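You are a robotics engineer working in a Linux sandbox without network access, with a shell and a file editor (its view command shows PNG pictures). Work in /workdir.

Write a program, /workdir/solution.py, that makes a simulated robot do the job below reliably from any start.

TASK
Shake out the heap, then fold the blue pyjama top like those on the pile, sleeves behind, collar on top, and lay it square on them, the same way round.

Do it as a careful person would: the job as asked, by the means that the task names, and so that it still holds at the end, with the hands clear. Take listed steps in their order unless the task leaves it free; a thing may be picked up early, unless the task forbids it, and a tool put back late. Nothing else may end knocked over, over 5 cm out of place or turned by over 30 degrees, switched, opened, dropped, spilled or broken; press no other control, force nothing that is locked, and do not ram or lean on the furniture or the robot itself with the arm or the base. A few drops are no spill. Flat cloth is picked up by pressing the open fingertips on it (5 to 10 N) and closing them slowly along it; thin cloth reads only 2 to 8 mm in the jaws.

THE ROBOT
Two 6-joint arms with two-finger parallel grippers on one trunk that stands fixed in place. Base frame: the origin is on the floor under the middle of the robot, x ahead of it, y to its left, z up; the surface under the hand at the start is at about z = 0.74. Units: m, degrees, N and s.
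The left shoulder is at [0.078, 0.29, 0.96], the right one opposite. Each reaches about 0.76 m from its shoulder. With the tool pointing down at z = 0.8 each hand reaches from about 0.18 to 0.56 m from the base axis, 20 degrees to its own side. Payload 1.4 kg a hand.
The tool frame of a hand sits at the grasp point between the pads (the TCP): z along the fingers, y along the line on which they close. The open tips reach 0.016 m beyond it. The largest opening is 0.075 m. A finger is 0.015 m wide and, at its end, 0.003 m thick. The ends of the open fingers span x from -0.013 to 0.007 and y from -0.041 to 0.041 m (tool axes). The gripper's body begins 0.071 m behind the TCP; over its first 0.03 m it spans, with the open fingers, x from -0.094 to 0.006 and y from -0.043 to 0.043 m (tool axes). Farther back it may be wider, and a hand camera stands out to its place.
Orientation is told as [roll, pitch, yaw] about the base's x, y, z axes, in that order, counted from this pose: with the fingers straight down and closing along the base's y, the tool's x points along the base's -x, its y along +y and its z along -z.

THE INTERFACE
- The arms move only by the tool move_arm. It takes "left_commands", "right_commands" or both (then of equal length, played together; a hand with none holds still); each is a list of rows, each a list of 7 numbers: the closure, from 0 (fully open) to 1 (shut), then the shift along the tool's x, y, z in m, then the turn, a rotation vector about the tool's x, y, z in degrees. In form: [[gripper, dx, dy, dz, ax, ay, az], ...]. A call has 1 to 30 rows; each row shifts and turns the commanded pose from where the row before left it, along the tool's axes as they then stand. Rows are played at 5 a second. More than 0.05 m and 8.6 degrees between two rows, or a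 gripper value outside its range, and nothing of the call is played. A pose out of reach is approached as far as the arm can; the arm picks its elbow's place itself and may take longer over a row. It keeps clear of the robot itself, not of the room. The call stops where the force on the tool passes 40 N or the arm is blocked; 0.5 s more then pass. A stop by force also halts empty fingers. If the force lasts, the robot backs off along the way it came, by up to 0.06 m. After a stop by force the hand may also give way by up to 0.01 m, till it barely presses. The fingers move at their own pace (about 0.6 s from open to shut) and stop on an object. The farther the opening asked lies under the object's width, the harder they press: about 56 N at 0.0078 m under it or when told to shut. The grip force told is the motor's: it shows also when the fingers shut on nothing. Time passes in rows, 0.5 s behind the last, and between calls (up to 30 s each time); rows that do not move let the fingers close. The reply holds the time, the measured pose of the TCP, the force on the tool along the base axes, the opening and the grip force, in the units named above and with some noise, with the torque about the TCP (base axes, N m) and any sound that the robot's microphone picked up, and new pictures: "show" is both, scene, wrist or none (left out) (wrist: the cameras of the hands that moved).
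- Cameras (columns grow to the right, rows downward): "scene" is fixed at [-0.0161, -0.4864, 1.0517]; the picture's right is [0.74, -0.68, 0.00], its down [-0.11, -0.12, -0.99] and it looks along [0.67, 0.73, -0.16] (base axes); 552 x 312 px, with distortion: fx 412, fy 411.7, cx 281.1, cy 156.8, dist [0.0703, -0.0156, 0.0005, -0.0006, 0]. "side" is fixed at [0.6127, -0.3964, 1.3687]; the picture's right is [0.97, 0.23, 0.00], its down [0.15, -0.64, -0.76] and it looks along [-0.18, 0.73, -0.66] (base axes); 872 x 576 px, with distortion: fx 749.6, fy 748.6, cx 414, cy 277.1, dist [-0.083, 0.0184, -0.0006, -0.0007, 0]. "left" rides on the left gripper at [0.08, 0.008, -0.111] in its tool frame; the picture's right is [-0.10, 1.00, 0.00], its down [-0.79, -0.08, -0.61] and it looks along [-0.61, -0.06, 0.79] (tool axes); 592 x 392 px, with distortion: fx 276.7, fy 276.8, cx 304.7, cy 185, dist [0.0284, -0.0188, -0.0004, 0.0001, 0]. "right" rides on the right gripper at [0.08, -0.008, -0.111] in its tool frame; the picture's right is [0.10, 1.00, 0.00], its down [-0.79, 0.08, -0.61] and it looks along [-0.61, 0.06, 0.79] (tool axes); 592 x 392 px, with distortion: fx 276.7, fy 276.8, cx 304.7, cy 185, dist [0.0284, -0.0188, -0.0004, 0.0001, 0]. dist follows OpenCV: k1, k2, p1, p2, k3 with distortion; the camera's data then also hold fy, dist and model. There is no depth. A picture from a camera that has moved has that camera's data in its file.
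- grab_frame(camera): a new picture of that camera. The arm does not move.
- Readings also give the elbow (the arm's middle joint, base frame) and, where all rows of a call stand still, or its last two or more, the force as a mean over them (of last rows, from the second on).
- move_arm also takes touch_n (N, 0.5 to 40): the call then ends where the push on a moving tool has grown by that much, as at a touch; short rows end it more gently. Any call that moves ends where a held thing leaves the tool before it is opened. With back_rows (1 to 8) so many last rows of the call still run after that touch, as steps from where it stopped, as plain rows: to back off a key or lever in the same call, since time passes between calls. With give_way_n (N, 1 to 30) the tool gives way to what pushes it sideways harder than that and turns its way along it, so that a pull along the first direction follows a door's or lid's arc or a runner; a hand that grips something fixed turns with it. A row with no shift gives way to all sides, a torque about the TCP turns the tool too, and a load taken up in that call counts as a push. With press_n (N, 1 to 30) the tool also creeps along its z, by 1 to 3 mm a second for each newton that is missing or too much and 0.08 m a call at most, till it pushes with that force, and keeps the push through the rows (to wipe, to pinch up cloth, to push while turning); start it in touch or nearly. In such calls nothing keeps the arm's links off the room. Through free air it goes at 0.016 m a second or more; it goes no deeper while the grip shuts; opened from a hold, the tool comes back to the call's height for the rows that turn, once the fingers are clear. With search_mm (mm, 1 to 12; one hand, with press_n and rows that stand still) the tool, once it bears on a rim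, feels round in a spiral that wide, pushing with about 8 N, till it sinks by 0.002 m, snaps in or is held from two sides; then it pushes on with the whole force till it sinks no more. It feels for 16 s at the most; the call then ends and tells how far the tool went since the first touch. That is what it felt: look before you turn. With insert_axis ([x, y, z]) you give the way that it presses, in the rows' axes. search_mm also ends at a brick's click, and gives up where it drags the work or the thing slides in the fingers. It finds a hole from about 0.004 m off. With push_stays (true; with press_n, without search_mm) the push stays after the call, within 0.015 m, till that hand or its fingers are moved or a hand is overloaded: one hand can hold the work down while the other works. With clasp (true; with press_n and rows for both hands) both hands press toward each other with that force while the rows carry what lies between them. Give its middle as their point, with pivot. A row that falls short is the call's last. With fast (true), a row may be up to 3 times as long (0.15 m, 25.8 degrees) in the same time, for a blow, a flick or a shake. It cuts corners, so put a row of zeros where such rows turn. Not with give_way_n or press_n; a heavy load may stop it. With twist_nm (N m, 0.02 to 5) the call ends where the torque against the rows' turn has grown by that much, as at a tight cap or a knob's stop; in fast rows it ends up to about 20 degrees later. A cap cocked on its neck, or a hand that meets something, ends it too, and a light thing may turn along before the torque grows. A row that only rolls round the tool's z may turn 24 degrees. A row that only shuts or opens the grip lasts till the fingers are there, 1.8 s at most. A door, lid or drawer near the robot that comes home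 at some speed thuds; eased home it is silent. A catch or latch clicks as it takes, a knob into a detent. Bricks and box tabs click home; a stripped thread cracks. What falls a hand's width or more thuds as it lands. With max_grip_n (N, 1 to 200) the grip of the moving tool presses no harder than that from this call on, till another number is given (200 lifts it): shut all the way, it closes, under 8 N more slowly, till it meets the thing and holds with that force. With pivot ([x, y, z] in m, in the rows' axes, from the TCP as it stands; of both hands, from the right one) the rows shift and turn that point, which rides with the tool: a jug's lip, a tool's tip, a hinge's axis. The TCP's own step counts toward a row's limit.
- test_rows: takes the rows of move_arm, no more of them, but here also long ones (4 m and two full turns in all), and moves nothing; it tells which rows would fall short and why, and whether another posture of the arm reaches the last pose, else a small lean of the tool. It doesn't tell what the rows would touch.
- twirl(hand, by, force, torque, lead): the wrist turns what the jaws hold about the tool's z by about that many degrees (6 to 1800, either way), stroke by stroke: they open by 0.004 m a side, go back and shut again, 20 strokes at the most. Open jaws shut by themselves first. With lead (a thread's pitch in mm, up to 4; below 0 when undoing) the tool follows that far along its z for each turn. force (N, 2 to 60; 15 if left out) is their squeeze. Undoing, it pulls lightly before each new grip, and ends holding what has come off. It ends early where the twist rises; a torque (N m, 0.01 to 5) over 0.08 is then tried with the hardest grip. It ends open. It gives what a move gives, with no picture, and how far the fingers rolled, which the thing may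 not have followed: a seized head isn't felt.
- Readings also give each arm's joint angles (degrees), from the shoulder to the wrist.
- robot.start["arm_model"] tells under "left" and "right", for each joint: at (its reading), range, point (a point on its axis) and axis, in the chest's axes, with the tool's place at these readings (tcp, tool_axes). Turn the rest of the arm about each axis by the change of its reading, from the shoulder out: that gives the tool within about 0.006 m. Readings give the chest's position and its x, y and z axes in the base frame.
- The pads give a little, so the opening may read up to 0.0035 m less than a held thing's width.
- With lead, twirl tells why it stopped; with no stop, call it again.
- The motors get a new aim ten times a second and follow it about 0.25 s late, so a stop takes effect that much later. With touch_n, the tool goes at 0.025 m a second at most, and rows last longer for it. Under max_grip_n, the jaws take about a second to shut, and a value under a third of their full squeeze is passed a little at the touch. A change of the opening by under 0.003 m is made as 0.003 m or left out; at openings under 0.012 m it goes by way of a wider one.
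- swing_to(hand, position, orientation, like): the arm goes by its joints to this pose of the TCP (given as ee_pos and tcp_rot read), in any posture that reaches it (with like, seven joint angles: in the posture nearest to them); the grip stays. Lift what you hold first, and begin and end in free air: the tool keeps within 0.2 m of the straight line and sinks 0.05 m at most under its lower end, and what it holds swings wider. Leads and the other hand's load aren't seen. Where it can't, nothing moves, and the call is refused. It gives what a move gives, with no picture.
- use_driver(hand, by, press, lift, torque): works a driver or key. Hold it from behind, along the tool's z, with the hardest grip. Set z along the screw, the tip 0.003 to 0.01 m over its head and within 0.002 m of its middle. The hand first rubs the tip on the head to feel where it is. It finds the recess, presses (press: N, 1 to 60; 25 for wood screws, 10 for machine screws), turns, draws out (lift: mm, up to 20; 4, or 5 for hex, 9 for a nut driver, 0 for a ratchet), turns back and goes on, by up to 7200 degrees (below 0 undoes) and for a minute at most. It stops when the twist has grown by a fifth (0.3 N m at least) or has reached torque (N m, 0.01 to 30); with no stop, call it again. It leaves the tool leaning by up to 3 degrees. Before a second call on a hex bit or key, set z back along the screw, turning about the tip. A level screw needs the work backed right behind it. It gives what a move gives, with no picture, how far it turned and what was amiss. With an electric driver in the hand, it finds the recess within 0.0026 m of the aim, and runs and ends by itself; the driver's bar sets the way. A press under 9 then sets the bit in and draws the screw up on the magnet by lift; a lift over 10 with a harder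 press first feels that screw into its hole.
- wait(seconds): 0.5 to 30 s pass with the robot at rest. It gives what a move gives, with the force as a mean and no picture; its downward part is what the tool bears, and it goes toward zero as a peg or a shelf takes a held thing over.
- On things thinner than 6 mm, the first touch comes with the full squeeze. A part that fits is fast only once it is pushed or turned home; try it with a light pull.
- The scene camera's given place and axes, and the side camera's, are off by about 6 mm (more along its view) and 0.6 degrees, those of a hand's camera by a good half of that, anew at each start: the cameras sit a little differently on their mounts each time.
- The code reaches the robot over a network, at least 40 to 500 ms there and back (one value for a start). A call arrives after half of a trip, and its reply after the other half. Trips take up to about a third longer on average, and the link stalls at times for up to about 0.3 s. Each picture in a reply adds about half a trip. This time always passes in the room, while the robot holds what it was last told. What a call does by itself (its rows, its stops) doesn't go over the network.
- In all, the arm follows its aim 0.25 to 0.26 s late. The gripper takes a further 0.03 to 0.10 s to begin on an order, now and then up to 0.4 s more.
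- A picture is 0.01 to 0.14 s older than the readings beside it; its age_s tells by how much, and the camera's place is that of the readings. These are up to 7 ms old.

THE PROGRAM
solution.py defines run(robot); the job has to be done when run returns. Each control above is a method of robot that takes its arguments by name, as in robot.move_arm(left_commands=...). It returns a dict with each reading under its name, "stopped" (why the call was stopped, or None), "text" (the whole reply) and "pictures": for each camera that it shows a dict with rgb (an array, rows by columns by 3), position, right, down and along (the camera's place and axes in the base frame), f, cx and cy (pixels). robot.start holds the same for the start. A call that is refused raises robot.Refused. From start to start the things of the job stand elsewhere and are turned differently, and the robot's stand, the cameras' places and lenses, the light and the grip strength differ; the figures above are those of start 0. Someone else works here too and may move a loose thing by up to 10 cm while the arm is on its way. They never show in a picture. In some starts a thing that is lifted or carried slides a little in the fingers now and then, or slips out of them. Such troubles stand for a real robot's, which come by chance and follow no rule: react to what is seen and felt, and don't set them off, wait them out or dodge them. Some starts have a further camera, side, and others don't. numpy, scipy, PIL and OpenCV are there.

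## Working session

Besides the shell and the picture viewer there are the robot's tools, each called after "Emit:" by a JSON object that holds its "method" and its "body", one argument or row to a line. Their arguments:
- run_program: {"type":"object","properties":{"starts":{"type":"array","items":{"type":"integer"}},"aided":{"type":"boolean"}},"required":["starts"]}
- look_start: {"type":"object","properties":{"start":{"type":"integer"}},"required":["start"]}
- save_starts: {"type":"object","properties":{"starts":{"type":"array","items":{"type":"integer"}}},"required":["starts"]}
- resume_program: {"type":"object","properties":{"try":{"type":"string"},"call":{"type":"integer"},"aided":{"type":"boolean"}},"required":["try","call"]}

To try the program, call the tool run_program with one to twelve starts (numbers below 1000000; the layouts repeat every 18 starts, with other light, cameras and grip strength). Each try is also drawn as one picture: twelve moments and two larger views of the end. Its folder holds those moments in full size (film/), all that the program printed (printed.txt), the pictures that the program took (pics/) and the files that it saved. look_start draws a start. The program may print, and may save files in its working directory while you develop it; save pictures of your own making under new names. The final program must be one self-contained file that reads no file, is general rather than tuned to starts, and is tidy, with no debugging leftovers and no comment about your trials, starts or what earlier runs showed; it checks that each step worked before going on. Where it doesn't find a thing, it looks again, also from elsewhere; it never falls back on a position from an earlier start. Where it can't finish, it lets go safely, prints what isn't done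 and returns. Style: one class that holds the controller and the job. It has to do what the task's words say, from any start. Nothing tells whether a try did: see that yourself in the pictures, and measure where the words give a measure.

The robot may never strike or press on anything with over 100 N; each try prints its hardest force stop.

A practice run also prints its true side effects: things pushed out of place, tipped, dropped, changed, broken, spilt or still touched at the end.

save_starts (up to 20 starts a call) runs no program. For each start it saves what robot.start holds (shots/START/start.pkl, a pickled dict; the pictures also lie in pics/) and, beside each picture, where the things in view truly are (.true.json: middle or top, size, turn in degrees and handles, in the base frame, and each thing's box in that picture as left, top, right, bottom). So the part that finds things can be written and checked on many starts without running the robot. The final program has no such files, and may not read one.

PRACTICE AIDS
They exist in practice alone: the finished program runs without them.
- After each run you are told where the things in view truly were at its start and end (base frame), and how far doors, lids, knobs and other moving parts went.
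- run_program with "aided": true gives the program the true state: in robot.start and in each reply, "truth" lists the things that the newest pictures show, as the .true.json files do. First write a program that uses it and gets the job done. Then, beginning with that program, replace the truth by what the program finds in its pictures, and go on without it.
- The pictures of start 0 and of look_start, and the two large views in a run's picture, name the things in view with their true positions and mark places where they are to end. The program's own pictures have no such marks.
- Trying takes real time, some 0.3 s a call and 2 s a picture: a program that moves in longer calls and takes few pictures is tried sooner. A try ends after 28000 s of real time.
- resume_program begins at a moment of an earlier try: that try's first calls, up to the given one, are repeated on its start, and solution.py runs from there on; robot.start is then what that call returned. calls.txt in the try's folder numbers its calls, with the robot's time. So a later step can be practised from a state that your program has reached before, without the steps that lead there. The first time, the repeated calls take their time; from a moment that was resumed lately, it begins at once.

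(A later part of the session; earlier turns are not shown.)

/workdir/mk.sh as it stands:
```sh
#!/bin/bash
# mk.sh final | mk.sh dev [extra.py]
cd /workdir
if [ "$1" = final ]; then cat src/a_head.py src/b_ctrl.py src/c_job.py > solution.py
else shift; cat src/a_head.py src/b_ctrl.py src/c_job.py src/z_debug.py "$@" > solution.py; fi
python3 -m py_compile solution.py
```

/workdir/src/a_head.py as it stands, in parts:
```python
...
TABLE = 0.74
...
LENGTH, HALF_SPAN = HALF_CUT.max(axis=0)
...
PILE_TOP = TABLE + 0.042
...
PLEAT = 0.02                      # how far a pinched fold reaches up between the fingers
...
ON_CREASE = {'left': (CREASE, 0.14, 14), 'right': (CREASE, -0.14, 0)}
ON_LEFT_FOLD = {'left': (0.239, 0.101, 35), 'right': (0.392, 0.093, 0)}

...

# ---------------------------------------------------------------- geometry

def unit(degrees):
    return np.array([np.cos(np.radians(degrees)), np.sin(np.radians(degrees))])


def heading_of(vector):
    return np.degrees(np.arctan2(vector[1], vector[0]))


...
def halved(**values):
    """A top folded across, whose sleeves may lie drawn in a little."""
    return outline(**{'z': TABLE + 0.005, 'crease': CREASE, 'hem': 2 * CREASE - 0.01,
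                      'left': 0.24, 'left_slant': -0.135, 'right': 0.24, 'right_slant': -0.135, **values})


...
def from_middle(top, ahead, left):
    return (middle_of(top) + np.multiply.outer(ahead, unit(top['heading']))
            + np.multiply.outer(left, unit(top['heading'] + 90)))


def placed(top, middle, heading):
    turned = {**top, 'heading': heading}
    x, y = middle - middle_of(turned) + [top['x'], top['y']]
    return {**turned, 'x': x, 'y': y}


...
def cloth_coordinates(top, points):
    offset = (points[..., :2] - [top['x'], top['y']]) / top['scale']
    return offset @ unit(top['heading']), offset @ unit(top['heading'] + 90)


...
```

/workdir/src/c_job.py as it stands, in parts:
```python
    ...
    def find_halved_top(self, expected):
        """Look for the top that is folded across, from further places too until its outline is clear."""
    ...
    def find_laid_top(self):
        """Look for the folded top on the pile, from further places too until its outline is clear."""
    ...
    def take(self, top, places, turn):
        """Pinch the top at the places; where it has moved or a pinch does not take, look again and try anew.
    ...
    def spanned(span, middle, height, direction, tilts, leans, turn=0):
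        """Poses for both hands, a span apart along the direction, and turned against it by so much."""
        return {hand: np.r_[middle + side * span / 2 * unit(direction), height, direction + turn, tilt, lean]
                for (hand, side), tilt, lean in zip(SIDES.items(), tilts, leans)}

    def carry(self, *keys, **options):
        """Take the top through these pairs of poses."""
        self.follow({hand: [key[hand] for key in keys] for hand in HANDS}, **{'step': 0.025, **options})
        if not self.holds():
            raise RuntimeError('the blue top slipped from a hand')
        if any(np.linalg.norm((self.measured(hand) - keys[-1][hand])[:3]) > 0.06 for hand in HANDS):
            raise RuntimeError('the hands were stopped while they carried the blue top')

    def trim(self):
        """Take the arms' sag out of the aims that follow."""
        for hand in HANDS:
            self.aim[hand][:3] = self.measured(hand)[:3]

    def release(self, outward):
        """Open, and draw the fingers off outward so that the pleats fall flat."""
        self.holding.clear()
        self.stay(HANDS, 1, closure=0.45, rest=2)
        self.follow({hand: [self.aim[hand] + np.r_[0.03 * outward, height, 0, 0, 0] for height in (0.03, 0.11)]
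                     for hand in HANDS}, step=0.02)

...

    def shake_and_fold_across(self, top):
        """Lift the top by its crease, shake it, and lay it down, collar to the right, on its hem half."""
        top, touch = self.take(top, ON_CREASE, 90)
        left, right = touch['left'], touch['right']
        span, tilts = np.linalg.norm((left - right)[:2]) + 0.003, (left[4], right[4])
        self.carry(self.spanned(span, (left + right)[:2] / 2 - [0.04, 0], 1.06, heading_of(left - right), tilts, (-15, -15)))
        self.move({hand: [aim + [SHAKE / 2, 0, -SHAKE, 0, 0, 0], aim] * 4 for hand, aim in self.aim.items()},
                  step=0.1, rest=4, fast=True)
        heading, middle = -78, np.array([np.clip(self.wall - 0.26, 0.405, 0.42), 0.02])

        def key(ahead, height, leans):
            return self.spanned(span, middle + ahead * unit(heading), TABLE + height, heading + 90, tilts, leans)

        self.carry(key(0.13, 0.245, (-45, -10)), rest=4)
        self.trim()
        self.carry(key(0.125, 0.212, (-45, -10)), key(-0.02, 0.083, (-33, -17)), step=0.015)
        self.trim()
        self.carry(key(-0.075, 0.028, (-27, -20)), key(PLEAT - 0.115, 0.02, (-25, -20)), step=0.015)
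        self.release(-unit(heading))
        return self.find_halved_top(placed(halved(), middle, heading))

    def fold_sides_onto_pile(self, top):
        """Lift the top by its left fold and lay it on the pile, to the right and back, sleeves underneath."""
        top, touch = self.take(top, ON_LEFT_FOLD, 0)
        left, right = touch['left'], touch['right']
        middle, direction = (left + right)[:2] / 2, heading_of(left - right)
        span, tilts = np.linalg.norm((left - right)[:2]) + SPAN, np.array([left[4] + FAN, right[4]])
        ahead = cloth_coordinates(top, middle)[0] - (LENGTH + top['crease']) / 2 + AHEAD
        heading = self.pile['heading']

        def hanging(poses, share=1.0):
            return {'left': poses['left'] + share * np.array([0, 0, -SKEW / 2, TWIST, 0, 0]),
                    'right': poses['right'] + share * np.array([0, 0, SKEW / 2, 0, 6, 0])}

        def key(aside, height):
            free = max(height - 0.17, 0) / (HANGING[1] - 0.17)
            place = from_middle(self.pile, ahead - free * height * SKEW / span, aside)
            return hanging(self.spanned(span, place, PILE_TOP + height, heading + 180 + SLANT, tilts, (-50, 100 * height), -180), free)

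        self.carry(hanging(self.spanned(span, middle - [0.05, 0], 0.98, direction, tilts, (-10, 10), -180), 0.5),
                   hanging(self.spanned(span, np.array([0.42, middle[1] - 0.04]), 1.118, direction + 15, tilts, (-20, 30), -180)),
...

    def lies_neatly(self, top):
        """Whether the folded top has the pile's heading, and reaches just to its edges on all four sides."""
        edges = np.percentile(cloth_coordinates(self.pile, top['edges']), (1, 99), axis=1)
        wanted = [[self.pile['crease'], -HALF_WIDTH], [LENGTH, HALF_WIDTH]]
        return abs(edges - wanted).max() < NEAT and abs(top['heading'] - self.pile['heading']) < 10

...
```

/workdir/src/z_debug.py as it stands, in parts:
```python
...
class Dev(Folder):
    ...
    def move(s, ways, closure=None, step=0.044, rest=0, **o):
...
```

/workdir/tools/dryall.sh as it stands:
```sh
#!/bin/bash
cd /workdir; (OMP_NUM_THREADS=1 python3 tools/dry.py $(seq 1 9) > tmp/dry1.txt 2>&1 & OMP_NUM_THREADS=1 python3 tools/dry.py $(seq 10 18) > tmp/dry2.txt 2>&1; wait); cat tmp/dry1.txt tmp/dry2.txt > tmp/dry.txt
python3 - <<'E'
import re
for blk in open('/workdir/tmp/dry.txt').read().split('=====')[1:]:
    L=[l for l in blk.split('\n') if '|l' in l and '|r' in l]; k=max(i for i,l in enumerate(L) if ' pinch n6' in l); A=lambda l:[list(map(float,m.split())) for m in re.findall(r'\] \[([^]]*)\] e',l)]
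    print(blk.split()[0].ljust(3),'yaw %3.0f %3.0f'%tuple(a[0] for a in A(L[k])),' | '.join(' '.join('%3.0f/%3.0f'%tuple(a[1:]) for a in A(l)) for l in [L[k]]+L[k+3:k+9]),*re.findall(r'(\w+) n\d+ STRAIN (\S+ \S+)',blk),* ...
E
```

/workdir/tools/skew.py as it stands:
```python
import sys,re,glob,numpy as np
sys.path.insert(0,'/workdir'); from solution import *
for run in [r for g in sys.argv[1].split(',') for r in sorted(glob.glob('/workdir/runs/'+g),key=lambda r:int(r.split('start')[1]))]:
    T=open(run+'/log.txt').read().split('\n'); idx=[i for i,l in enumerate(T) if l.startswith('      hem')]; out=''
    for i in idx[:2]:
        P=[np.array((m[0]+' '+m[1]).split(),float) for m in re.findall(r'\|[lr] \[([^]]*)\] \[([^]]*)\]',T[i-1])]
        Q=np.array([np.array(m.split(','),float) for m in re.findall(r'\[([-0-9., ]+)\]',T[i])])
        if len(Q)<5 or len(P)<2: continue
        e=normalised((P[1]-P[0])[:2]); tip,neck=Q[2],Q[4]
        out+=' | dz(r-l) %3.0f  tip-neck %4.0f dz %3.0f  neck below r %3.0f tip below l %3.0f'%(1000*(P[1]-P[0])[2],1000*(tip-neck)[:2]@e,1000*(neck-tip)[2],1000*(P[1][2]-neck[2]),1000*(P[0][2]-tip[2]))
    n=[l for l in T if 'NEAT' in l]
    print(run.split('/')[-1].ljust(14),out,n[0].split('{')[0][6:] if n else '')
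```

```bash
cd /workdir && for r in runs/020_* runs/022_* runs/023_*; do echo "$r $(grep -m1 'pinch n6' $r/log.txt | grep -o '\] \[[^]]*\] e' | tr -d '\n') || $(grep -m1 -B1 'release n1' $r/log.txt | head -1 | grep -o '\[[^]]*\] \[[^]]*\] e' | tr -d '\n') || $(grep 'pinch n6' $r/log.txt | tail -1 | grep -o '\[[^]]*\] \[[^]]*\] e' | tr -d '\n') $(grep -c STOP $r/log.txt)"; done
```

```text
runs/020_start1002 ] [86. 14.  0.] e] [86. -0. -0.] e || [0.524 0.138 0.765] [ 13.  13. -28.] e[0.251 0.086 0.759] [ 12.  -8. -12.] e || [0.493 0.126 0.747] [-82.  36.   1.] e[ 0.517 -0.023  0.747] [-81.  -3.  -0.] e 0
runs/020_start11 ] [93. 14.  0.] e] [93. -0. -0.] e || [0.539 0.14  0.765] [ 13.  13. -28.] e[0.264 0.086 0.76 ] [ 13.  -4. -13.] e || [0.504 0.135 0.748] [-81.  36.   0.] e[ 0.526 -0.01   0.748] [-81. -25.  -0.] e 0
runs/020_start13 ] [90. 14. -0.] e] [90.  0. -0.] e || [0.541 0.139 0.767] [ 13.  13. -28.] e[0.266 0.081 0.761] [ 13.  -4. -13.] e || [0.497 0.138 0.747] [-79.  36.   0.] e[ 0.526 -0.009  0.748] [-80. -21.  -0.] e 0
runs/020_start14 ] [88.  4.  0.] e] [89. -1.  0.] e || [0.542 0.142 0.764] [ 13.   3. -28.] e[0.265 0.084 0.761] [ 12.  -3. -13.] e || [0.494 0.142 0.745] [-78.  36.   1.] e[ 0.525 -0.001  0.751] [-78. -31.  -0.] e 0
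runs/020_start16 ] [ 89. -14.  -0.] e] [91. -0. -0.] e || [0.523 0.145 0.76 ] [ 15.  11. -23.] e[0.251 0.089 0.76 ] [ 12.  -7. -13.] e || [0.487 0.148 0.746] [-78.  36.   1.] e[0.514 0.002 0.747] [-87.  -4.  -1.] e 0
runs/020_start17 ] [88. 14.  0.] e] [88. -1. -0.] e || [0.525 0.138 0.767] [ 13.  13. -29.] e[0.252 0.085 0.759] [ 12.  -7. -12.] e || [0.489 0.129 0.748] [-78.  36.   0.] e[ 0.52  -0.016  0.744] [-80. -12.  -0.] e 0
runs/020_start19 ] [ 91. -14.   0.] e] [93. -1.  0.] e || [0.526 0.144 0.759] [ 13.  12. -15.] e[0.25  0.086 0.76 ] [ 14.  -8. -13.] e || [0.486 0.138 0.748] [-80.  36.   0.] e[ 0.511 -0.011  0.746] [-82.  -1.  -0.] e 0
runs/020_start21 ] [87. 14.  0.] e] [88. -0. -0.] e || [0.525 0.138 0.765] [ 13.  13. -28.] e[0.252 0.084 0.758] [ 12.  -7. -12.] e || [0.485 0.132 0.747] [-81.  36.   0.] e[ 0.512 -0.015  0.745] [-80.  -2.  -0.] e 0
runs/020_start23 ] [87.  8.  0.] e] [87. -0.  0.] e || [0.531 0.141 0.765] [ 13.   7. -28.] e[0.258 0.088 0.76 ] [ 12.  -5. -12.] e || [0.489 0.137 0.746] [-80.  36.   1.] e[ 0.516 -0.01   0.748] [-80. -10.  -0.] e 0
runs/020_start24 ] [93. 14. -0.] e] [93. -0. -0.] e || [0.527 0.14  0.769] [ 13.  14. -28.] e[0.25  0.084 0.76 ] [ 13.  -7. -11.] e || [0.474 0.135 0.747] [-76.  36.  -0.] e[ 0.51  -0.011  0.745] [-77. -11.  -1.] e 0
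runs/020_start7 ] [91. 14. -0.] e] [91.  0. -0.] e || [0.525 0.14  0.765] [ 13.  14. -28.] e[0.252 0.082 0.759] [ 13.  -7. -11.] e || [0.494 0.126 0.749] [-80.  36.   0.] e[ 0.518 -0.023  0.744] [-80. -10.  -0.] e 0
runs/020_start9 ] [89. 14.  0.] e] [89.  0. -0.] e || [0.539 0.138 0.765] [ 13.  13. -28.] e[0.265 0.086 0.76 ] [ 13.  -3. -13.] e || [0.495 0.135 0.747] [-79.  36.   0.] e[ 0.525 -0.011  0.748] [-79. -23.  -0.] e 0
runs/022_start10 ] [92. 13.  0.] e] [92. -1. -0.] e || [0.526 0.142 0.767] [ 13.  13. -28.] e[0.251 0.084 0.759] [ 13.  -7. -12.] e || [0.488 0.138 0.747] [-78.  36.   0.] e[ 0.52  -0.005  0.747] [-79. -23.  -0.] e 0
runs/022_start1002 ] [86. 14.  0.] e] [85. -1. -0.] e || [0.524 0.138 0.766] [ 13.  13. -28.] e[0.252 0.085 0.757] [ 12.  -7. -12.] e || [0.481 0.141 0.743] [-79.  35.  -0.] e[ 0.513 -0.018  0.747] [-79.  -4.  -0.] e 1
runs/022_start11 ] [94. 14. -0.] e] [93. -0.  0.] e || [0.54  0.139 0.766] [ 14.  13. -28.] e[0.262 0.084 0.761] [ 13.  -4. -13.] e || [0.503 0.135 0.749] [-78.  36.  -0.] e[ 0.533 -0.011  0.75 ] [-80. -32.  -0.] e 0
runs/022_start13 ] [91. 14.  0.] e] [90. -1. -0.] e || [0.54  0.139 0.767] [ 13.  14. -28.] e[0.265 0.082 0.76 ] [ 13.  -4. -13.] e || [0.501 0.142 0.746] [-80.  36.   1.] e[ 0.526 -0.014  0.748] [-81. -20.  -0.] e 0
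runs/022_start14 ] [88.  4. -0.] e] [88.  0.  0.] e || [0.543 0.143 0.765] [ 13.   3. -29.] e[0.264 0.083 0.761] [ 12.  -4. -13.] e || [0.484 0.148 0.744] [-77.  35.  -1.] e[0.522 0.001 0.75 ] [-78. -28.   0.] e 0
runs/022_start15 ] [89. 14.  0.] e] [89. -0.  0.] e || [0.54  0.139 0.765] [ 13.  13. -28.] e[0.264 0.084 0.759] [ 13.  -4. -13.] e || [0.493 0.132 0.748] [-80.  36.   0.] e[ 0.519 -0.015  0.747] [-79. -19.  -0.] e 0
runs/022_start17 ] [88. 14. -0.] e] [88. -1.  0.] e || [0.524 0.136 0.766] [ 14.  13. -29.] e[0.25  0.083 0.759] [ 12.  -7. -13.] e || [0.488 0.134 0.747] [-79.  36.   0.] e[ 0.519 -0.021  0.744] [-79. -10.   0.] e 0
runs/022_start2 ] [90. 14. -0.] e] [89. -0.  0.] e || [0.542 0.143 0.767] [ 14.  14. -28.] e[0.264 0.086 0.76 ] [ 13.  -3. -13.] e || [0.492 0.14  0.747] [-75.  36.   0.] e[ 0.529 -0.003  0.752] [-78. -40.  -0.] e 0
runs/022_start24 ] [93. 14. -0.] e] [93. -0. -0.] e || [0.526 0.14  0.767] [ 13.  14. -28.] e[0.25  0.083 0.761] [ 13.  -7. -11.] e || [0.488 0.128 0.748] [-80.  36.   0.] e[ 0.516 -0.02   0.745] [-80.  -8.  -0.] e 0
runs/022_start4 ] [89. 13. -0.] e] [89. -1.  0.] e || [0.538 0.139 0.766] [ 14.  12. -28.] e[0.261 0.087 0.759] [ 12.  -5. -13.] e || [0.498 0.137 0.747] [-81.  36.   0.] e[ 0.523 -0.011  0.749] [-81. -19.   0.] e 0
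runs/022_start8 ] [90. 14.  0.] e] [90. -0. -0.] e || [0.543 0.138 0.769] [ 13.  14. -28.] e[0.267 0.085 0.759] [ 13.  -4. -13.] e || [0.504 0.131 0.748] [-79.  36.   0.] e[ 0.532 -0.012  0.749] [-80. -34.  -0.] e 0
runs/022_start9 ] [89. 14.  0.] e] [89. -0.  0.] e || [0.542 0.138 0.767] [ 13.  14. -28.] e[0.263 0.083 0.761] [ 13.  -4. -13.] e || [0.5   0.136 0.745] [-81.  36.   1.] e[ 0.522 -0.018  0.747] [-80. -17.  -0.] e 0
runs/023_start26 ] [91. 14. -0.] e] [90. -0. -0.] e || [0.541 0.139 0.767] [ 13.  14. -28.] e[0.264 0.083 0.76 ] [ 12.  -4. -13.] e || [0.51  0.142 0.747] [-78.  36.   0.] e[ 0.533 -0.005  0.751] [-80. -39.  -0.] e 0
runs/023_start27 ] [90. 14.  0.] e] [90. -0. -0.] e || [0.542 0.139 0.766] [ 12.  14. -28.] e[0.262 0.082 0.762] [ 13.  -4. -13.] e || [0.512 0.13  0.747] [-82.  36.  -0.] e[ 0.526 -0.02   0.748] [-81. -19.  -0.] e 0
runs/023_start29 ] [94. 14.  0.] e] [94. -1.  0.] e || [0.541 0.14  0.766] [ 13.  13. -28.] e[0.266 0.085 0.76 ] [ 13.  -4. -13.] e || [0.516 0.137 0.748] [-80.  36.  -0.] e[ 0.532 -0.012  0.748] [-82. -28.  -1.] e 0
runs/023_start30 ] [86. 14. -0.] e] [86. -0.  0.] e || [0.525 0.139 0.764] [ 13.  14. -28.] e[0.252 0.084 0.759] [ 11.  -8. -12.] e || [0.501 0.149 0.744] [-77.  35.  -0.] e[ 0.53  -0.001  0.747] [-90. -23.  -0.] e 0
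runs/023_start31 ] [90. 14.  0.] e] [90.  0. -0.] e || [0.539 0.139 0.764] [ 13.  13. -28.] e[0.265 0.086 0.76 ] [ 13.  -4. -13.] e || [0.51  0.138 0.748] [-80.  36.   0.] e[ 0.529 -0.013  0.748] [-81. -23.  -0.] e 0
runs/023_start32 ] [88.  5.  0.] e] [89. -0. -0.] e || [0.543 0.14  0.766] [ 12.   5. -27.] e[0.266 0.085 0.76 ] [ 12.  -4. -13.] e || [0.508 0.147 0.745] [-79.  36.  -0.] e[ 0.532 -0.     0.752] [-80. -39.  -0.] e 0
runs/023_start33 ] [89. 14. -0.] e] [89. -0. -0.] e || [0.541 0.139 0.767] [ 13.  14. -28.] e[0.264 0.084 0.76 ] [ 13.  -4. -13.] e || [0.509 0.134 0.748] [-81.  36.   0.] e[ 0.525 -0.017  0.747] [-81. -19.  -0.] e 0
runs/023_start35 ] [89. 14.  0.] e] [88. -1.  0.] e || [0.524 0.137 0.765] [ 13.  13. -28.] e[0.253 0.087 0.759] [ 12.  -7. -12.] e || [0.497 0.127 0.749] [-80.  36.  -0.] e[ 0.518 -0.021  0.744] [-80.  -7.  -0.] e 0
runs/023_start36 ] [91. 14.  0.] e] [91. 28.  0.] e || [0.542 0.143 0.759] [  8.  24. -36.] e[0.261 0.086 0.76 ] [  2.  11. -14.] e || [0.496 0.151 0.745] [-75.  36.  -1.] e[0.527 0.003 0.747] [-78. -40.  -0.] e 3
runs/023_start38 ] [90. 14.  0.] e] [89. -0.  0.] e || [0.542 0.141 0.767] [ 13.  13. -28.] e[0.264 0.085 0.76 ] [ 13.  -4. -13.] e || [0.517 0.14  0.747] [-80.  36.   0.] e[ 0.535 -0.011  0.751] [-81. -38.  -0.] e 0
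runs/023_start40 ] [89. 13.  0.] e] [89. -1. -0.] e || [0.537 0.139 0.764] [ 13.  12. -28.] e[0.262 0.083 0.759] [ 12.  -5. -13.] e || [0.509 0.137 0.744] [-81.  36.   0.] e[ 0.527 -0.011  0.75 ] [-81. -23.   0.] e 0
runs/023_start42 ] [94. 14. -0.] e] [93. -0. -0.] e || [0.527 0.14  0.769] [ 13.  14. -28.] e[0.249 0.086 0.76 ] [ 13.  -7. -11.] e || [0.495 0.14  0.748] [-78.  36.   1.] e[ 0.517 -0.007  0.746] [-81. -13.   0.] e 0
```

```bash
cd /workdir && mkdir -p old6 && cp src/*.py old6/ && python3 - <<'E'
import re
p='src/a_head.py'; s=open(p).read()
a=s.index("ON_LEFT_FOLD = "); b=s.index("\n\n# ---------------------------------------------------------------- geometry")
s=s[:a]+'''ON_LEFT_FOLD = {'left': (0.239, 0.093, 35), 'right': (0.392, 0.087, 0)}
SHAKE = np.array([0.032, 0, -0.065, 0, 0, 0])
HALVED_AT, HALVED_HEADING = np.array([0.405, 0.02]), -78  # where both hands reach the left fold upright

# The way of the left fold over the pile, as (ahead, left, up) from the middle of its top.
HANGING = (-0.024, 0.123, 0.328)
TO_THE_RIGHT = [(-0.024, 0.103, 0.322), (-0.011, -0.047, 0.215)]
TURNING = (-0.008, -0.096, 0.178)
COMING_BACK = (0.003, 0.023, 0.05)
SETTING_DOWN = [(0.003, 0.043, 0.032), (0.003, 0.069, 0.024)]
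FAN = (-15, 0)                    # change of the hands' tilts that spreads the cloth between them
SLANT = -2                        # of the line between the hands against the pile

# Changes of the hands' poses that keep the near edge from curling while the top hangs free.
UNCURL = {'left': np.array([0, 0, -0.004, -20, 0, 0]), 'right': np.array([0, 0, 0.004, 0, 6, 0])}
FIRM = (0.45, 0.26, 0.09)         # how firmly yaw, tilt and lean are kept meanwhile
'''+s[b:]
open(p,'w').write(s)
p='src/c_job.py'; s=open(p).read()
a=s.index("    def shake_and_fold_across"); b=s.index("    def lies_neatly")
s=s[:a]+'''    def shake_and_fold_across(self, top):
        """Lift the top by its crease, shake it, and lay it down, collar to the right, on its hem half."""
        top, touch = self.take(top, ON_CREASE, 90)
        left, right = touch['left'], touch['right']
        middle, direction = (left + right)[:2] / 2, heading_of(left - right)
        span, forward = np.linalg.norm((left - right)[:2]) + 0.003, unit(HALVED_HEADING)

        def key(ahead, height, leans):
            return self.spanned(span, HALVED_AT + ahead * forward, TABLE + height, HALVED_HEADING + 90,
                                (left[4], 0), leans)

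        self.carry(self.spanned(span, middle - [0.04, 0], 1.06, direction, (left[4], right[4]), (-15, -15)))
        self.move({hand: [aim + SHAKE, aim] * 4 for hand, aim in self.aim.items()}, step=0.1, rest=4, fast=True)
        self.carry(key(0.13, 0.245, (-45, -10)), rest=4)
        self.trim()
        self.carry(key(0.125, 0.212, (-45, -10)), key(-0.02, 0.083, (-33, -17)), step=0.015)
        self.trim()
        self.carry(key(-0.075, 0.028, (-27, -20)), key(PLEAT - 0.115, 0.02, (-25, -20)), step=0.015)
        self.release(-forward)
        return self.find_halved_top(placed(halved(), HALVED_AT, HALVED_HEADING))

    def fold_sides_onto_pile(self, top):
        """Lift the top by its left fold and lay it on the pile, to the right and back, sleeves underneath."""
        top, touch = self.take(top, ON_LEFT_FOLD, 0)
        left, right = touch['left'], touch['right']
        middle, direction = (left + right)[:2] / 2, heading_of(left - right)
        span, tilts = np.linalg.norm((left - right)[:2]), np.add((left[4], right[4]), FAN)
        off_middle = cloth_coordinates(top, middle)[0] - (LENGTH + top['crease']) / 2
        heading = self.pile['heading']

        def held(place, height, direction, leans):
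            poses = self.spanned(span, place, height, direction, tilts, leans, -180)
            hanging = np.interp(height - PILE_TOP, (0.16, HANGING[2]), (0, 1))
            return {hand: pose + hanging * UNCURL[hand] for hand, pose in poses.items()}

        def key(ahead, aside, height):
            return held(from_middle(self.pile, off_middle + ahead, aside), PILE_TOP + height,
                        heading + 180 + SLANT, (-50, 100 * height))

        self.carry(held(middle - [0.05, 0], 0.98, direction, (-10, 10)),
                   held(np.array([0.42, middle[1] - 0.04]), PILE_TOP + HANGING[2], direction + 15, (-20, 30)),
                   firmness=FIRM)
        self.carry(key(*HANGING), rest=4, firmness=FIRM)
        self.trim()
        self.carry(*(key(*place) for place in TO_THE_RIGHT), step=0.02, firmness=FIRM)
        self.trim()
        self.carry(key(*TURNING), step=0.015, rest=2, firmness=FIRM)
        self.carry(key(*COMING_BACK), step=0.015, firmness=FIRM)
        self.trim()
        self.carry(*(key(*place) for place in SETTING_DOWN), step=0.015, firmness=FIRM)
        self.release(unit(heading + 90))
        return self.find_laid_top()

'''+s[b:]
open(p,'w').write(s)
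E
./mk.sh dev && time tools/dryall.sh
```

```text
1   yaw -78 -78  35/ -0   0/  0 |  29/ 10   4/ 35 |  23/-54   8/ 36 |  21/-51   3/ 24 |  21/-54   1/ 21 |  20/-51   0/  8 |  20/-50  -0/  6 ['0.027 0.091 0.126']
2   yaw -78 -78  35/  0  -0/  0 |  29/ 10   4/ 35 |  25/-52  10/ 47 |  20/-52   8/ 21 |  21/-55   6/ 11 |  20/-51   0/  6 |  20/-50   5/ -2 ['0.028 0.114 0.097']
3   yaw -78 -78  35/ -0   0/  0 |  29/ 10   4/ 35 |  25/-45   8/ 37 |  20/-50   3/ 27 |  21/-54   1/ 17 |  20/-51   0/  7 |  20/-50  -0/  5 ['0.028 0.139 0.098']
4   yaw -78 -78  35/ -0  -0/  0 |  29/ 10   4/ 35 |  23/-71  15/ 39 |  21/-56   6/ 21 |  21/-57   3/ 20 |  20/-52   0/  8 |  20/-50   3/  8 ['0.028 0.077 0.06 ']
5   yaw -78 -78  35/ -0  -0/  0 |  29/ 10   4/ 35 |  28/-42  14/ 33 |  20/-52   5/ 25 |  21/-54   2/ 20 |  20/-51   0/  8 |  20/-50  -0/  5 ['0.029 0.078 0.123']
6   yaw -78 -78  35/  0  -0/  0 |  29/ 10   4/ 35 |  20/-44   8/ 39 |  20/-50   5/ 27 |  17/-55   3/ 23 |  19/-50   0/  7 |  16/-48  -0/  4 ['0.027 0.176 0.061']
7   yaw -78 -78  35/  0  -0/  0 |  29/ 10   4/ 35 |  20/-42   9/ 39 |  20/-50   5/ 27 |  16/-53   3/ 21 |  19/-49   0/  7 |  15/-45  -0/  5 ['0.029 0.129 0.094']
8   yaw -78 -78  35/  0  -0/  0 |  29/ 10   4/ 35 |  20/-42   8/ 39 |  20/-50   5/ 27 |  19/-54   2/ 23 |  20/-51   0/  8 |  17/-48  -0/  5 ['0.066 0.125 0.091']
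9   yaw -78 -78  35/  0  -0/  0 |  29/ 10   4/ 35 |  25/-51  13/ 42 |  20/-53  10/ 11 |  21/-56   6/ 15 |  20/-51   0/  7 |  20/-51  -0/  5 ['0.058 0.129 0.121']
10  yaw -78 -78  35/  0  -0/ -0 |  29/ 10   4/ 35 |  26/-46  14/ 33 |  20/-51   5/ 30 |  21/-54   2/ 22 |  20/-51   0/  9 |  20/-50  -0/  6 ['0.037 0.132 0.114']
11  yaw -78 -78  35/ -0   0/  0 |  29/ 10   4/ 35 |  24/-74   7/ 59 |  21/-60   9/ 28 |  22/-61   7/ 20 |  20/-52   3/ 13 |  20/-51   4/ 15 ['0.047 0.14  0.095']
12  yaw -78 -78  35/  0  -0/ -0 |  29/ 10   4/ 35 |  23/-49   7/ 39 |  20/-51   4/ 27 |  21/-55   1/ 22 |  20/-51   0/  9 |  20/-50  -0/  6 ['0.027 0.111 0.028']
13  yaw -78 -78  35/  0  -0/ -0 |  29/ 10   4/ 35 |  21/-35  19/ 35 |  20/-48  11/ 19 |  19/-51   9/ 14 |  20/-50   0/  7 |  20/-50  -0/  5 ['0.056 0.146 0.085']
14  yaw -78 -78  35/  0  -0/  0 |  29/ 10   4/ 35 |  23/-71  17/ 37 |  21/-57   6/ 23 |  22/-58   3/ 21 |  20/-52   0/  8 |  20/-51  -0/  6 ['0.028 0.026 0.116']
15  yaw -78 -78  35/ -0  -0/  0 |  29/ 10   4/ 35 |  22/-48  17/ 38 |  20/-50  11/ 14 |  21/-54   7/ 16 |  20/-51   0/  7 |  20/-50   0/  4 ['0.029 0.168 0.129']
16  yaw -78 -79  39/  0   7/  0 |  35/  5  15/ 35 |  25/-43  13/ 33 |  24/-50   9/ 24 |  24/-52   8/ 22 |  23/-50   7/  8 |  23/-49   7/  5 ['0.029 0.071 0.051']
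17  yaw -78 -78  35/ -0  -0/  0 |  29/ 10   4/ 35 |  30/-77  17/ 29 |  23/-65   5/ 12 |  23/-64   6/-11 |  20/-53   0/  2 |  20/-51  -0/  2 ['0.028 0.211 0.063']
18  yaw -78 -78  35/  0  -0/ -0 |  29/ 10   4/ 35 |  23/-45  17/ 35 |  20/-50  10/ 11 |  21/-53   5/ 14 |  20/-51   0/  7 |  20/-50  -0/  5 ['0.086 0.188 0.026']
real	0m26.770s
user	0m50.567s
sys	0m0.222s
```

Emit:
{"method": "run_program", "body": {
  "starts": [54,55,56,57,59,60,62,65,66,67,68,71],
  "aided": true
}}

```text
start 54: the program ran to its end; ended at 190 s after 120 calls; force stops 0; side effects: none; picture: runs/024_start54/film.png
truly, at the start (base frame, m): blue pyjama top middle [0.513, 0.102, 0.742], its own corners (two of the hem, then the upper outer ends) [[0.283, 0.27, 0.742], [0.28, -0.063, 0.742], [0.626, -0.151, 0.743], [0.63, 0.353, 0.743]], the middle of its top edge [0.716, 0.1, 0.742], 100% lying open; folded green pyjama top middle [0.441, -0.406, 0.771], turned -83.0 degrees; folded red pyjama top middle [0.441, -0.399, 0.75], turned -86.0 degrees
truly, at the end (base frame, m): blue pyjama top middle [0.428, -0.398, 0.795], its own corners (two of the hem, then the upper outer ends) [[0.536, -0.34, 0.783], [0.501, -0.386, 0.783], [0.42, -0.342, 0.783], [0.492, -0.415, 0.795]], the middle of its top edge [0.536, -0.384, 0.785], 27% lying open; folded green pyjama top middle [0.445, -0.397, 0.771], turned -80.0 degrees; folded red pyjama top middle [0.447, -0.393, 0.75], turned -82.0 degrees; bathroom door lever middle [0.088, -0.719, 1.021], turned to -0.0 degrees (shut 0.0, open 40.0)
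truly, parts that move: bathroom door lever turns from 0 (shut) to 40 (open) degrees: -0 at the start, -0 to -0 on the way, -0 at the end
real 1280

start 55: the program ran to its end; ended at 156 s after 103 calls; force stops 0; side effects: none; picture: runs/024_start55/film.png
truly, at the start (base frame, m): blue pyjama top middle [0.414, -0.014, 0.742], its own corners (two of the hem, then the upper outer ends) [[0.175, 0.141, 0.742], [0.191, -0.191, 0.742], [0.541, -0.26, 0.743], [0.516, 0.244, 0.742]], the middle of its top edge [0.617, -0.004, 0.742], 100% lying open; folded green pyjama top middle [0.366, -0.41, 0.771], turned -111.0 degrees; folded red pyjama top middle [0.364, -0.403, 0.75], turned -114.0 degrees
truly, at the end (base frame, m): blue pyjama top middle [0.348, -0.4, 0.794], its own corners (two of the hem, then the upper outer ends) [[0.447, -0.405, 0.783], [0.439, -0.429, 0.784], [0.386, -0.338, 0.783], [0.363, -0.433, 0.797]], the middle of its top edge [0.448, -0.455, 0.79], 27% lying open; folded green pyjama top middle [0.357, -0.402, 0.771], turned -113.0 degrees; folded red pyjama top middle [0.354, -0.401, 0.75], turned -117.0 degrees
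real 1262

start 56: the program ran to its end; ended at 204 s after 103 calls; force stops 0; side effects: none; picture: runs/024_start56/film.png
truly, at the start (base frame, m): blue pyjama top middle [0.463, 0.007, 0.742], its own corners (two of the hem, then the upper outer ends) [[0.238, 0.182, 0.742], [0.225, -0.151, 0.742], [0.568, -0.25, 0.743], [0.588, 0.254, 0.743]], the middle of its top edge [0.666, -0.001, 0.742], 100% lying open; folded green pyjama top middle [0.511, -0.429, 0.771], turned -82.0 degrees; folded red pyjama top middle [0.511, -0.42, 0.75], turned -84.0 degrees
truly, at the end (base frame, m): blue pyjama top middle [0.479, -0.427, 0.794], its own corners (two of the hem, then the upper outer ends) [[0.578, -0.384, 0.783], [0.57, -0.416, 0.783], [0.487, -0.373, 0.783], [0.505, -0.431, 0.802]], the middle of its top edge [0.59, -0.407, 0.788], 27% lying open; folded green pyjama top middle [0.5, -0.421, 0.771], turned -79.0 degrees; folded red pyjama top middle [0.5, -0.416, 0.75], turned -78.0 degrees
real 1355

start 57: the program ran to its end; ended at 180 s after 112 calls; force stops 0; side effects: none; picture: runs/024_start57/film.png
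truly, at the start (base frame, m): blue pyjama top middle [0.418, 0.044, 0.742], its own corners (two of the hem, then the upper outer ends) [[0.191, 0.216, 0.742], [0.182, -0.117, 0.742], [0.526, -0.212, 0.743], [0.539, 0.293, 0.743]], the middle of its top edge [0.621, 0.038, 0.742], 100% lying open; folded green pyjama top middle [0.365, -0.395, 0.771], turned -97.0 degrees; folded red pyjama top middle [0.363, -0.398, 0.75], turned -100.0 degrees
truly, at the end (base frame, m): blue pyjama top middle [0.346, -0.389, 0.797], its own corners (two of the hem, then the upper outer ends) [[0.446, -0.386, 0.783], [0.437, -0.391, 0.783], [0.371, -0.329, 0.782], [0.353, -0.436, 0.791]], the middle of its top edge [0.455, -0.412, 0.786], 25% lying open; folded green pyjama top middle [0.364, -0.392, 0.771], turned -99.0 degrees; folded red pyjama top middle [0.36, -0.402, 0.75], turned -100.0 degrees
truly, parts that move: bathroom door lever turns from 0 (shut) to 40 (open) degrees: -0 at the start, -0 to -0 on the way, -0 at the end
real 1212

start 59: the program ran to its end; ended at 183 s after 108 calls; force stops 0; side effects: none; picture: runs/024_start59/film.png
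truly, at the start (base frame, m): blue pyjama top middle [0.447, -0.032, 0.742], its own corners (two of the hem, then the upper outer ends) [[0.217, 0.136, 0.742], [0.214, -0.197, 0.742], [0.56, -0.286, 0.743], [0.564, 0.219, 0.743]], the middle of its top edge [0.65, -0.034, 0.742], 100% lying open; folded green pyjama top middle [0.446, -0.448, 0.771], turned -86.0 degrees; folded red pyjama top middle [0.446, -0.443, 0.75], turned -89.0 degrees
truly, at the end (base frame, m): blue pyjama top middle [0.418, -0.439, 0.795], its own corners (two of the hem, then the upper outer ends) [[0.529, -0.41, 0.783], [0.502, -0.437, 0.783], [0.432, -0.387, 0.783], [0.469, -0.448, 0.795]], the middle of its top edge [0.529, -0.44, 0.792], 27% lying open; folded green pyjama top middle [0.437, -0.442, 0.771], turned -85.0 degrees; folded red pyjama top middle [0.444, -0.443, 0.75], turned -89.0 degrees
real 1373

start 60: the program ran to its end; ended at 170 s after 103 calls; force stops 0; side effects: none; picture: runs/024_start60/film.png
truly, at the start (base frame, m): blue pyjama top middle [0.409, 0.086, 0.742], its own corners (two of the hem, then the upper outer ends) [[0.17, 0.242, 0.742], [0.186, -0.091, 0.742], [0.536, -0.161, 0.743], [0.512, 0.344, 0.743]], the middle of its top edge [0.612, 0.096, 0.742], 100% lying open; folded green pyjama top middle [0.333, -0.392, 0.771], turned -86.0 degrees; folded red pyjama top middle [0.333, -0.386, 0.75], turned -89.0 degrees
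truly, at the end (base frame, m): blue pyjama top middle [0.321, -0.393, 0.794], its own corners (two of the hem, then the upper outer ends) [[0.428, -0.352, 0.783], [0.412, -0.393, 0.783], [0.318, -0.337, 0.783], [0.365, -0.42, 0.791]], the middle of its top edge [0.433, -0.392, 0.79], 27% lying open; folded green pyjama top middle [0.343, -0.387, 0.771], turned -83.0 degrees; folded red pyjama top middle [0.348, -0.389, 0.75], turned -88.0 degrees
truly, parts that move: bathroom door lever turns from 0 (shut) to 40 (open) degrees: -0 at the start, -0 to -0 on the way, -0 at the end
real 1285

start 62: the program ran to its end; ended at 165 s after 103 calls; force stops 0; side effects: none; picture: runs/024_start62/film.png
truly, at the start (base frame, m): blue pyjama top middle [0.46, 0.018, 0.742], its own corners (two of the hem, then the upper outer ends) [[0.23, 0.186, 0.742], [0.227, -0.147, 0.742], [0.573, -0.235, 0.743], [0.577, 0.269, 0.743]], the middle of its top edge [0.663, 0.016, 0.742], 100% lying open; folded green pyjama top middle [0.364, -0.424, 0.771], turned -82.0 degrees; folded red pyjama top middle [0.364, -0.416, 0.75], turned -84.0 degrees
truly, at the end (base frame, m): blue pyjama top middle [0.35, -0.418, 0.796], its own corners (two of the hem, then the upper outer ends) [[0.444, -0.368, 0.783], [0.451, -0.408, 0.783], [0.371, -0.349, 0.783], [0.381, -0.437, 0.791]], the middle of its top edge [0.459, -0.406, 0.791], 26% lying open; folded green pyjama top middle [0.368, -0.418, 0.771], turned -80.0 degrees; folded red pyjama top middle [0.37, -0.414, 0.75], turned -82.0 degrees; bathroom door lever middle [0.038, -0.769, 1.021], turned to -0.0 degrees (shut 0.0, open 40.0)
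truly, parts that move: bathroom door lever turns from 0 (shut) to 40 (open) degrees: -0 at the start, -0 to -0 on the way, -0 at the end
real 1251

start 65: the program ran to its end; ended at 233 s after 108 calls; force stops 0; side effects: none; picture: runs/024_start65/film.png
truly, at the start (base frame, m): blue pyjama top middle [0.506, 0.033, 0.742], its own corners (two of the hem, then the upper outer ends) [[0.271, 0.194, 0.742], [0.278, -0.139, 0.742], [0.626, -0.217, 0.743], [0.613, 0.287, 0.741]], the middle of its top edge [0.709, 0.037, 0.742], 100% lying open; folded green pyjama top middle [0.513, -0.405, 0.771], turned -100.0 degrees; folded red pyjama top middle [0.511, -0.405, 0.75], turned -103.0 degrees
truly, at the end (base frame, m): blue pyjama top middle [0.478, -0.395, 0.794], its own corners (two of the hem, then the upper outer ends) [[0.589, -0.373, 0.783], [0.562, -0.384, 0.783], [0.493, -0.328, 0.783], [0.499, -0.429, 0.791]], the middle of its top edge [0.591, -0.41, 0.786], 26% lying open; folded green pyjama top middle [0.504, -0.395, 0.771], turned -95.0 degrees; folded red pyjama top middle [0.501, -0.401, 0.75], turned -95.0 degrees
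real 1564

start 66: the program ran to its end; ended at 185 s after 103 calls; force stops 0; side effects: none; picture: runs/024_start66/film.png
truly, at the start (base frame, m): blue pyjama top middle [0.411, 0.009, 0.742], its own corners (two of the hem, then the upper outer ends) [[0.187, 0.185, 0.742], [0.173, -0.148, 0.742], [0.515, -0.248, 0.743], [0.536, 0.256, 0.743]], the middle of its top edge [0.614, 0.0, 0.742], 100% lying open; folded green pyjama top middle [0.338, -0.496, 0.771], turned -100.0 degrees; folded red pyjama top middle [0.337, -0.497, 0.75], turned -102.0 degrees
truly, at the end (base frame, m): blue pyjama top middle [0.307, -0.487, 0.795], its own corners (two of the hem, then the upper outer ends) [[0.407, -0.505, 0.783], [0.386, -0.523, 0.783], [0.331, -0.45, 0.783], [0.324, -0.532, 0.79]], the middle of its top edge [0.415, -0.518, 0.789], 27% lying open; folded green pyjama top middle [0.33, -0.489, 0.771], turned -106.0 degrees; folded red pyjama top middle [0.324, -0.493, 0.75], turned -107.0 degrees
real 1381

start 67: the program ran to its end; ended at 161 s after 103 calls; force stops 0; side effects: none; picture: runs/024_start67/film.png
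truly, at the start (base frame, m): blue pyjama top middle [0.474, 0.042, 0.742], its own corners (two of the hem, then the upper outer ends) [[0.245, 0.211, 0.742], [0.241, -0.122, 0.742], [0.586, -0.212, 0.743], [0.592, 0.293, 0.743]], the middle of its top edge [0.677, 0.039, 0.742], 100% lying open; folded green pyjama top middle [0.461, -0.388, 0.771], turned -70.0 degrees; folded red pyjama top middle [0.458, -0.383, 0.75], turned -73.0 degrees
truly, at the end (base frame, m): blue pyjama top middle [0.455, -0.383, 0.795], its own corners (two of the hem, then the upper outer ends) [[0.53, -0.315, 0.783], [0.536, -0.343, 0.783], [0.45, -0.327, 0.783], [0.501, -0.411, 0.795]], the middle of its top edge [0.554, -0.331, 0.787], 27% lying open; folded green pyjama top middle [0.469, -0.375, 0.771], turned -63.0 degrees; folded red pyjama top middle [0.465, -0.382, 0.75], turned -64.0 degrees
real 1224

start 68: the program ran to its end; ended at 215 s after 113 calls; force stops 0; side effects: none; picture: runs/024_start68/film.png
truly, at the start (base frame, m): blue pyjama top middle [0.469, -0.07, 0.742], its own corners (two of the hem, then the upper outer ends) [[0.241, 0.101, 0.742], [0.234, -0.232, 0.742], [0.578, -0.325, 0.743], [0.589, 0.179, 0.743]], the middle of its top edge [0.672, -0.075, 0.742], 100% lying open; folded green pyjama top middle [0.458, -0.477, 0.771], turned -110.0 degrees; folded red pyjama top middle [0.457, -0.47, 0.75], turned -113.0 degrees
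truly, at the end (base frame, m): blue pyjama top middle [0.413, -0.458, 0.795], its own corners (two of the hem, then the upper outer ends) [[0.537, -0.446, 0.783], [0.492, -0.509, 0.783], [0.432, -0.41, 0.782], [0.436, -0.502, 0.791]], the middle of its top edge [0.51, -0.505, 0.79], 28% lying open; folded green pyjama top middle [0.435, -0.459, 0.771], turned -115.0 degrees; folded red pyjama top middle [0.431, -0.458, 0.75], turned -116.0 degrees
real 1399

start 71: the program ran to its end; ended at 156 s after 85 calls; force stops 0; side effects: none; picture: runs/024_start71/film.png
truly, at the start (base frame, m): blue pyjama top middle [0.45, 0.125, 0.742], its own corners (two of the hem, then the upper outer ends) [[0.222, 0.295, 0.742], [0.216, -0.038, 0.742], [0.56, -0.13, 0.743], [0.569, 0.375, 0.743]], the middle of its top edge [0.653, 0.121, 0.742], 100% lying open; folded green pyjama top middle [0.417, -0.326, 0.771], turned -123.0 degrees; folded red pyjama top middle [0.415, -0.318, 0.75], turned -125.0 degrees
truly, at the end (base frame, m): blue pyjama top middle [0.392, -0.311, 0.794], its own corners (two of the hem, then the upper outer ends) [[0.498, -0.351, 0.783], [0.46, -0.332, 0.783], [0.418, -0.259, 0.783], [0.391, -0.355, 0.794]], the middle of its top edge [0.486, -0.379, 0.789], 27% lying open; folded green pyjama top middle [0.417, -0.326, 0.771], turned -123.0 degrees; folded red pyjama top middle [0.415, -0.318, 0.75], turned -125.0 degrees
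truly, parts that move: bathroom door lever turns from 0 (shut) to 40 (open) degrees: -0 at the start, -0 to -0 on the way, -0 at the end
Not done: the blue top is on the pile, but does not lie square on it
real 1292
```

```bash
cd /workdir && python3 tools/skew.py '024_*' | cut -c1-230; python3 tools/corn.py '024_*'; grep -c STOP runs/024_*/log.txt | tr '\n' ' '; python3 tools/top.py '024_*'
```

```text
024_start54     | dz(r-l)   9  tip-neck  -79 dz 255  neck below r  62 tip below l 308 | dz(r-l)   2  tip-neck  -80 dz 255  neck below r  55 tip below l 308  True [-0.006  0.001 -0.008  0.008] -2.1 
024_start55     | dz(r-l)   5  tip-neck  -81 dz 253  neck below r  72 tip below l 320 | dz(r-l)   6  tip-neck  -74 dz 255  neck below r  65 tip below l 314  True [-0.001 -0.005  0.011  0.005] -1.5 
024_start56     | dz(r-l)   5  tip-neck  -73 dz 255  neck below r  66 tip below l 316 | dz(r-l)   5  tip-neck  -85 dz 251  neck below r  63 tip below l 309  True [-0.007 -0.007  0.     0.005] -0.4 
024_start57     | dz(r-l)   8  tip-neck  -79 dz 251  neck below r  70 tip below l 313 | dz(r-l)   4  tip-neck  -77 dz 250  neck below r  66 tip below l 312  True [-0.01   0.003  0.003  0.006] -1.8 
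024_start59     | dz(r-l)   7  tip-neck  -87 dz 244  neck below r  73 tip below l 310 | dz(r-l)   3  tip-neck  -85 dz 248  neck below r  63 tip below l 308  True [-0.015 -0.003 -0.007  0.013] -3.3 
024_start60     | dz(r-l)   7  tip-neck -103 dz 241  neck below r  74 tip below l 308 | dz(r-l)   5  tip-neck -103 dz 241  neck below r  71 tip below l 307  True [-0.003 -0.008 -0.009  0.003] -2.9 
024_start62     | dz(r-l)   4  tip-neck  -64 dz 257  neck below r  65 tip below l 318 | dz(r-l)   2  tip-neck  -70 dz 256  neck below r  65 tip below l 319  True [-0.007 -0.    -0.005  0.007] -1.4 
024_start65     | dz(r-l)  10  tip-neck  -46 dz 263  neck below r  61 tip below l 314 | dz(r-l)   5  tip-neck  -82 dz 253  neck below r  64 tip below l 312  True [-0.01  -0.    -0.003  0.008] -1.3 
024_start66     | dz(r-l)   6  tip-neck  -89 dz 248  neck below r  68 tip below l 310 | dz(r-l)  -1  tip-neck  -94 dz 246  neck below r  60 tip below l 307  True [-0.009 -0.013 -0.013  0.002] -2.0 
024_start67     | dz(r-l)  11  tip-neck  -73 dz 254  neck below r  67 tip below l 310 | dz(r-l)   4  tip-neck  -83 dz 251  neck below r  65 tip below l 312  True [-0.005 -0.008 -0.005  0.005] -0.3 
024_start68     | dz(r-l)   5  tip-neck  -79 dz 253  neck below r  67 tip below l 315 | dz(r-l)   3  tip-neck  -97 dz 246  neck below r  65 tip below l 308  True [-0.012 -0.015 -0.004 -0.001] -0.4 
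024_start71     | dz(r-l)   9  tip-neck  -81 dz 252  neck below r  71 tip below l 314 | dz(r-l)   9  tip-neck  -85 dz 250  neck below r  66 tip below l 307  False [-0.027 -0.01  -0.022 -0.005] -0.6 
024_start54    FL   82   88 FR   90  -83 NL -106   84 NR -121  -78 | neck   92  -3 | hem  100  40   57   1 | slv -15  59  43 -26 | top 50
024_start55    FL   81   88 FR  108  -86 NL -101   84 NR -107  -92 | neck  104 -13 | hem   84  32   86   7 | slv   2  70  18 -26 | top 36
024_start56    FL   83   84 FR   83  -93 NL -115   88 NR -124  -90 | neck   91  -3 | hem   84  21   70  -8 | slv  -4  50   3 -11 | top 37
024_start57    FL   80   78 FR   93  -81 NL -114   84 NR -111  -58 | neck   93  -6 | hem   80  19   72  12 | slv  -3  63  -4 -45 | top 51
024_start59    FL   90   81 FR   79  -91 NL -102   91 NR -128  -69 | neck   92  -6 | hem   94  24   65  -1 | slv  -0  55  31  -9 | top 45
024_start60    FL   85   83 FR   76  -96 NL  -98   86 NR -134  -82 | neck   89 -16 | hem   89  24   68 -14 | slv -19  53  18 -35 | top 36
024_start62    FL   73   88 FR   87  -93 NL -109   85 NR -121  -76 | neck   92  -4 | hem   84  36   83  -5 | slv  15  67  10 -21 | top 40
024_start65    FL   86   83 FR   91  -84 NL -116   85 NR -121  -86 | neck   88  -7 | hem   83  29   57  16 | slv -17  66  -2 -34 | top 40
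024_start66    FL   75   85 FR   79  -93 NL -114   86 NR -116  -84 | neck   90  -4 | hem   78   6   63 -17 | slv -10  38   6 -43 | top 50
024_start67    FL   85   87 FR   92  -91 NL -117   83 NR  -76  -96 | neck   96   1 | hem   82  26   74  -2 | slv   5  51  12 -47 | top 46
024_start68    FL   79   90 FR   91  -92 NL -110   78 NR -117 -105 | neck   87 -10 | hem   87  55   73 -21 | slv -23  43  19 -39 | top 40
024_start71    FL   77   87 FR   78  -84 NL -104   87 NR -129  -89 | neck   87  -7 | hem   82  23   39  18 | slv -36  57  -6 -38 | top 35
mean           FL   81   85 FR   87  -89 NL -109   85 NR -117  -84 | neck   92  -7 | hem   85  28   67  -1 | slv  -9  56  12 -31 | top 42
std            FL    5    3 FR    9    5 NL    6    3 NR   14   12 | neck    5   4 | hem    6  12   12  12 | slv  13   9  14  12 | top  6
runs/024_start54/log.txt:0 runs/024_start55/log.txt:0 runs/024_start56/log.txt:0 runs/024_start57/log.txt:0 runs/024_start59/log.txt:0 runs/024_start60/log.txt:0 runs/024_start62/log.txt:0 runs/024_start65/log.txt:0 runs/024_start66/log.txt:0 runs/024_start67/log.txt:0 runs/024_start68/log.txt:0 runs/024_start71/log.txt:0 
```

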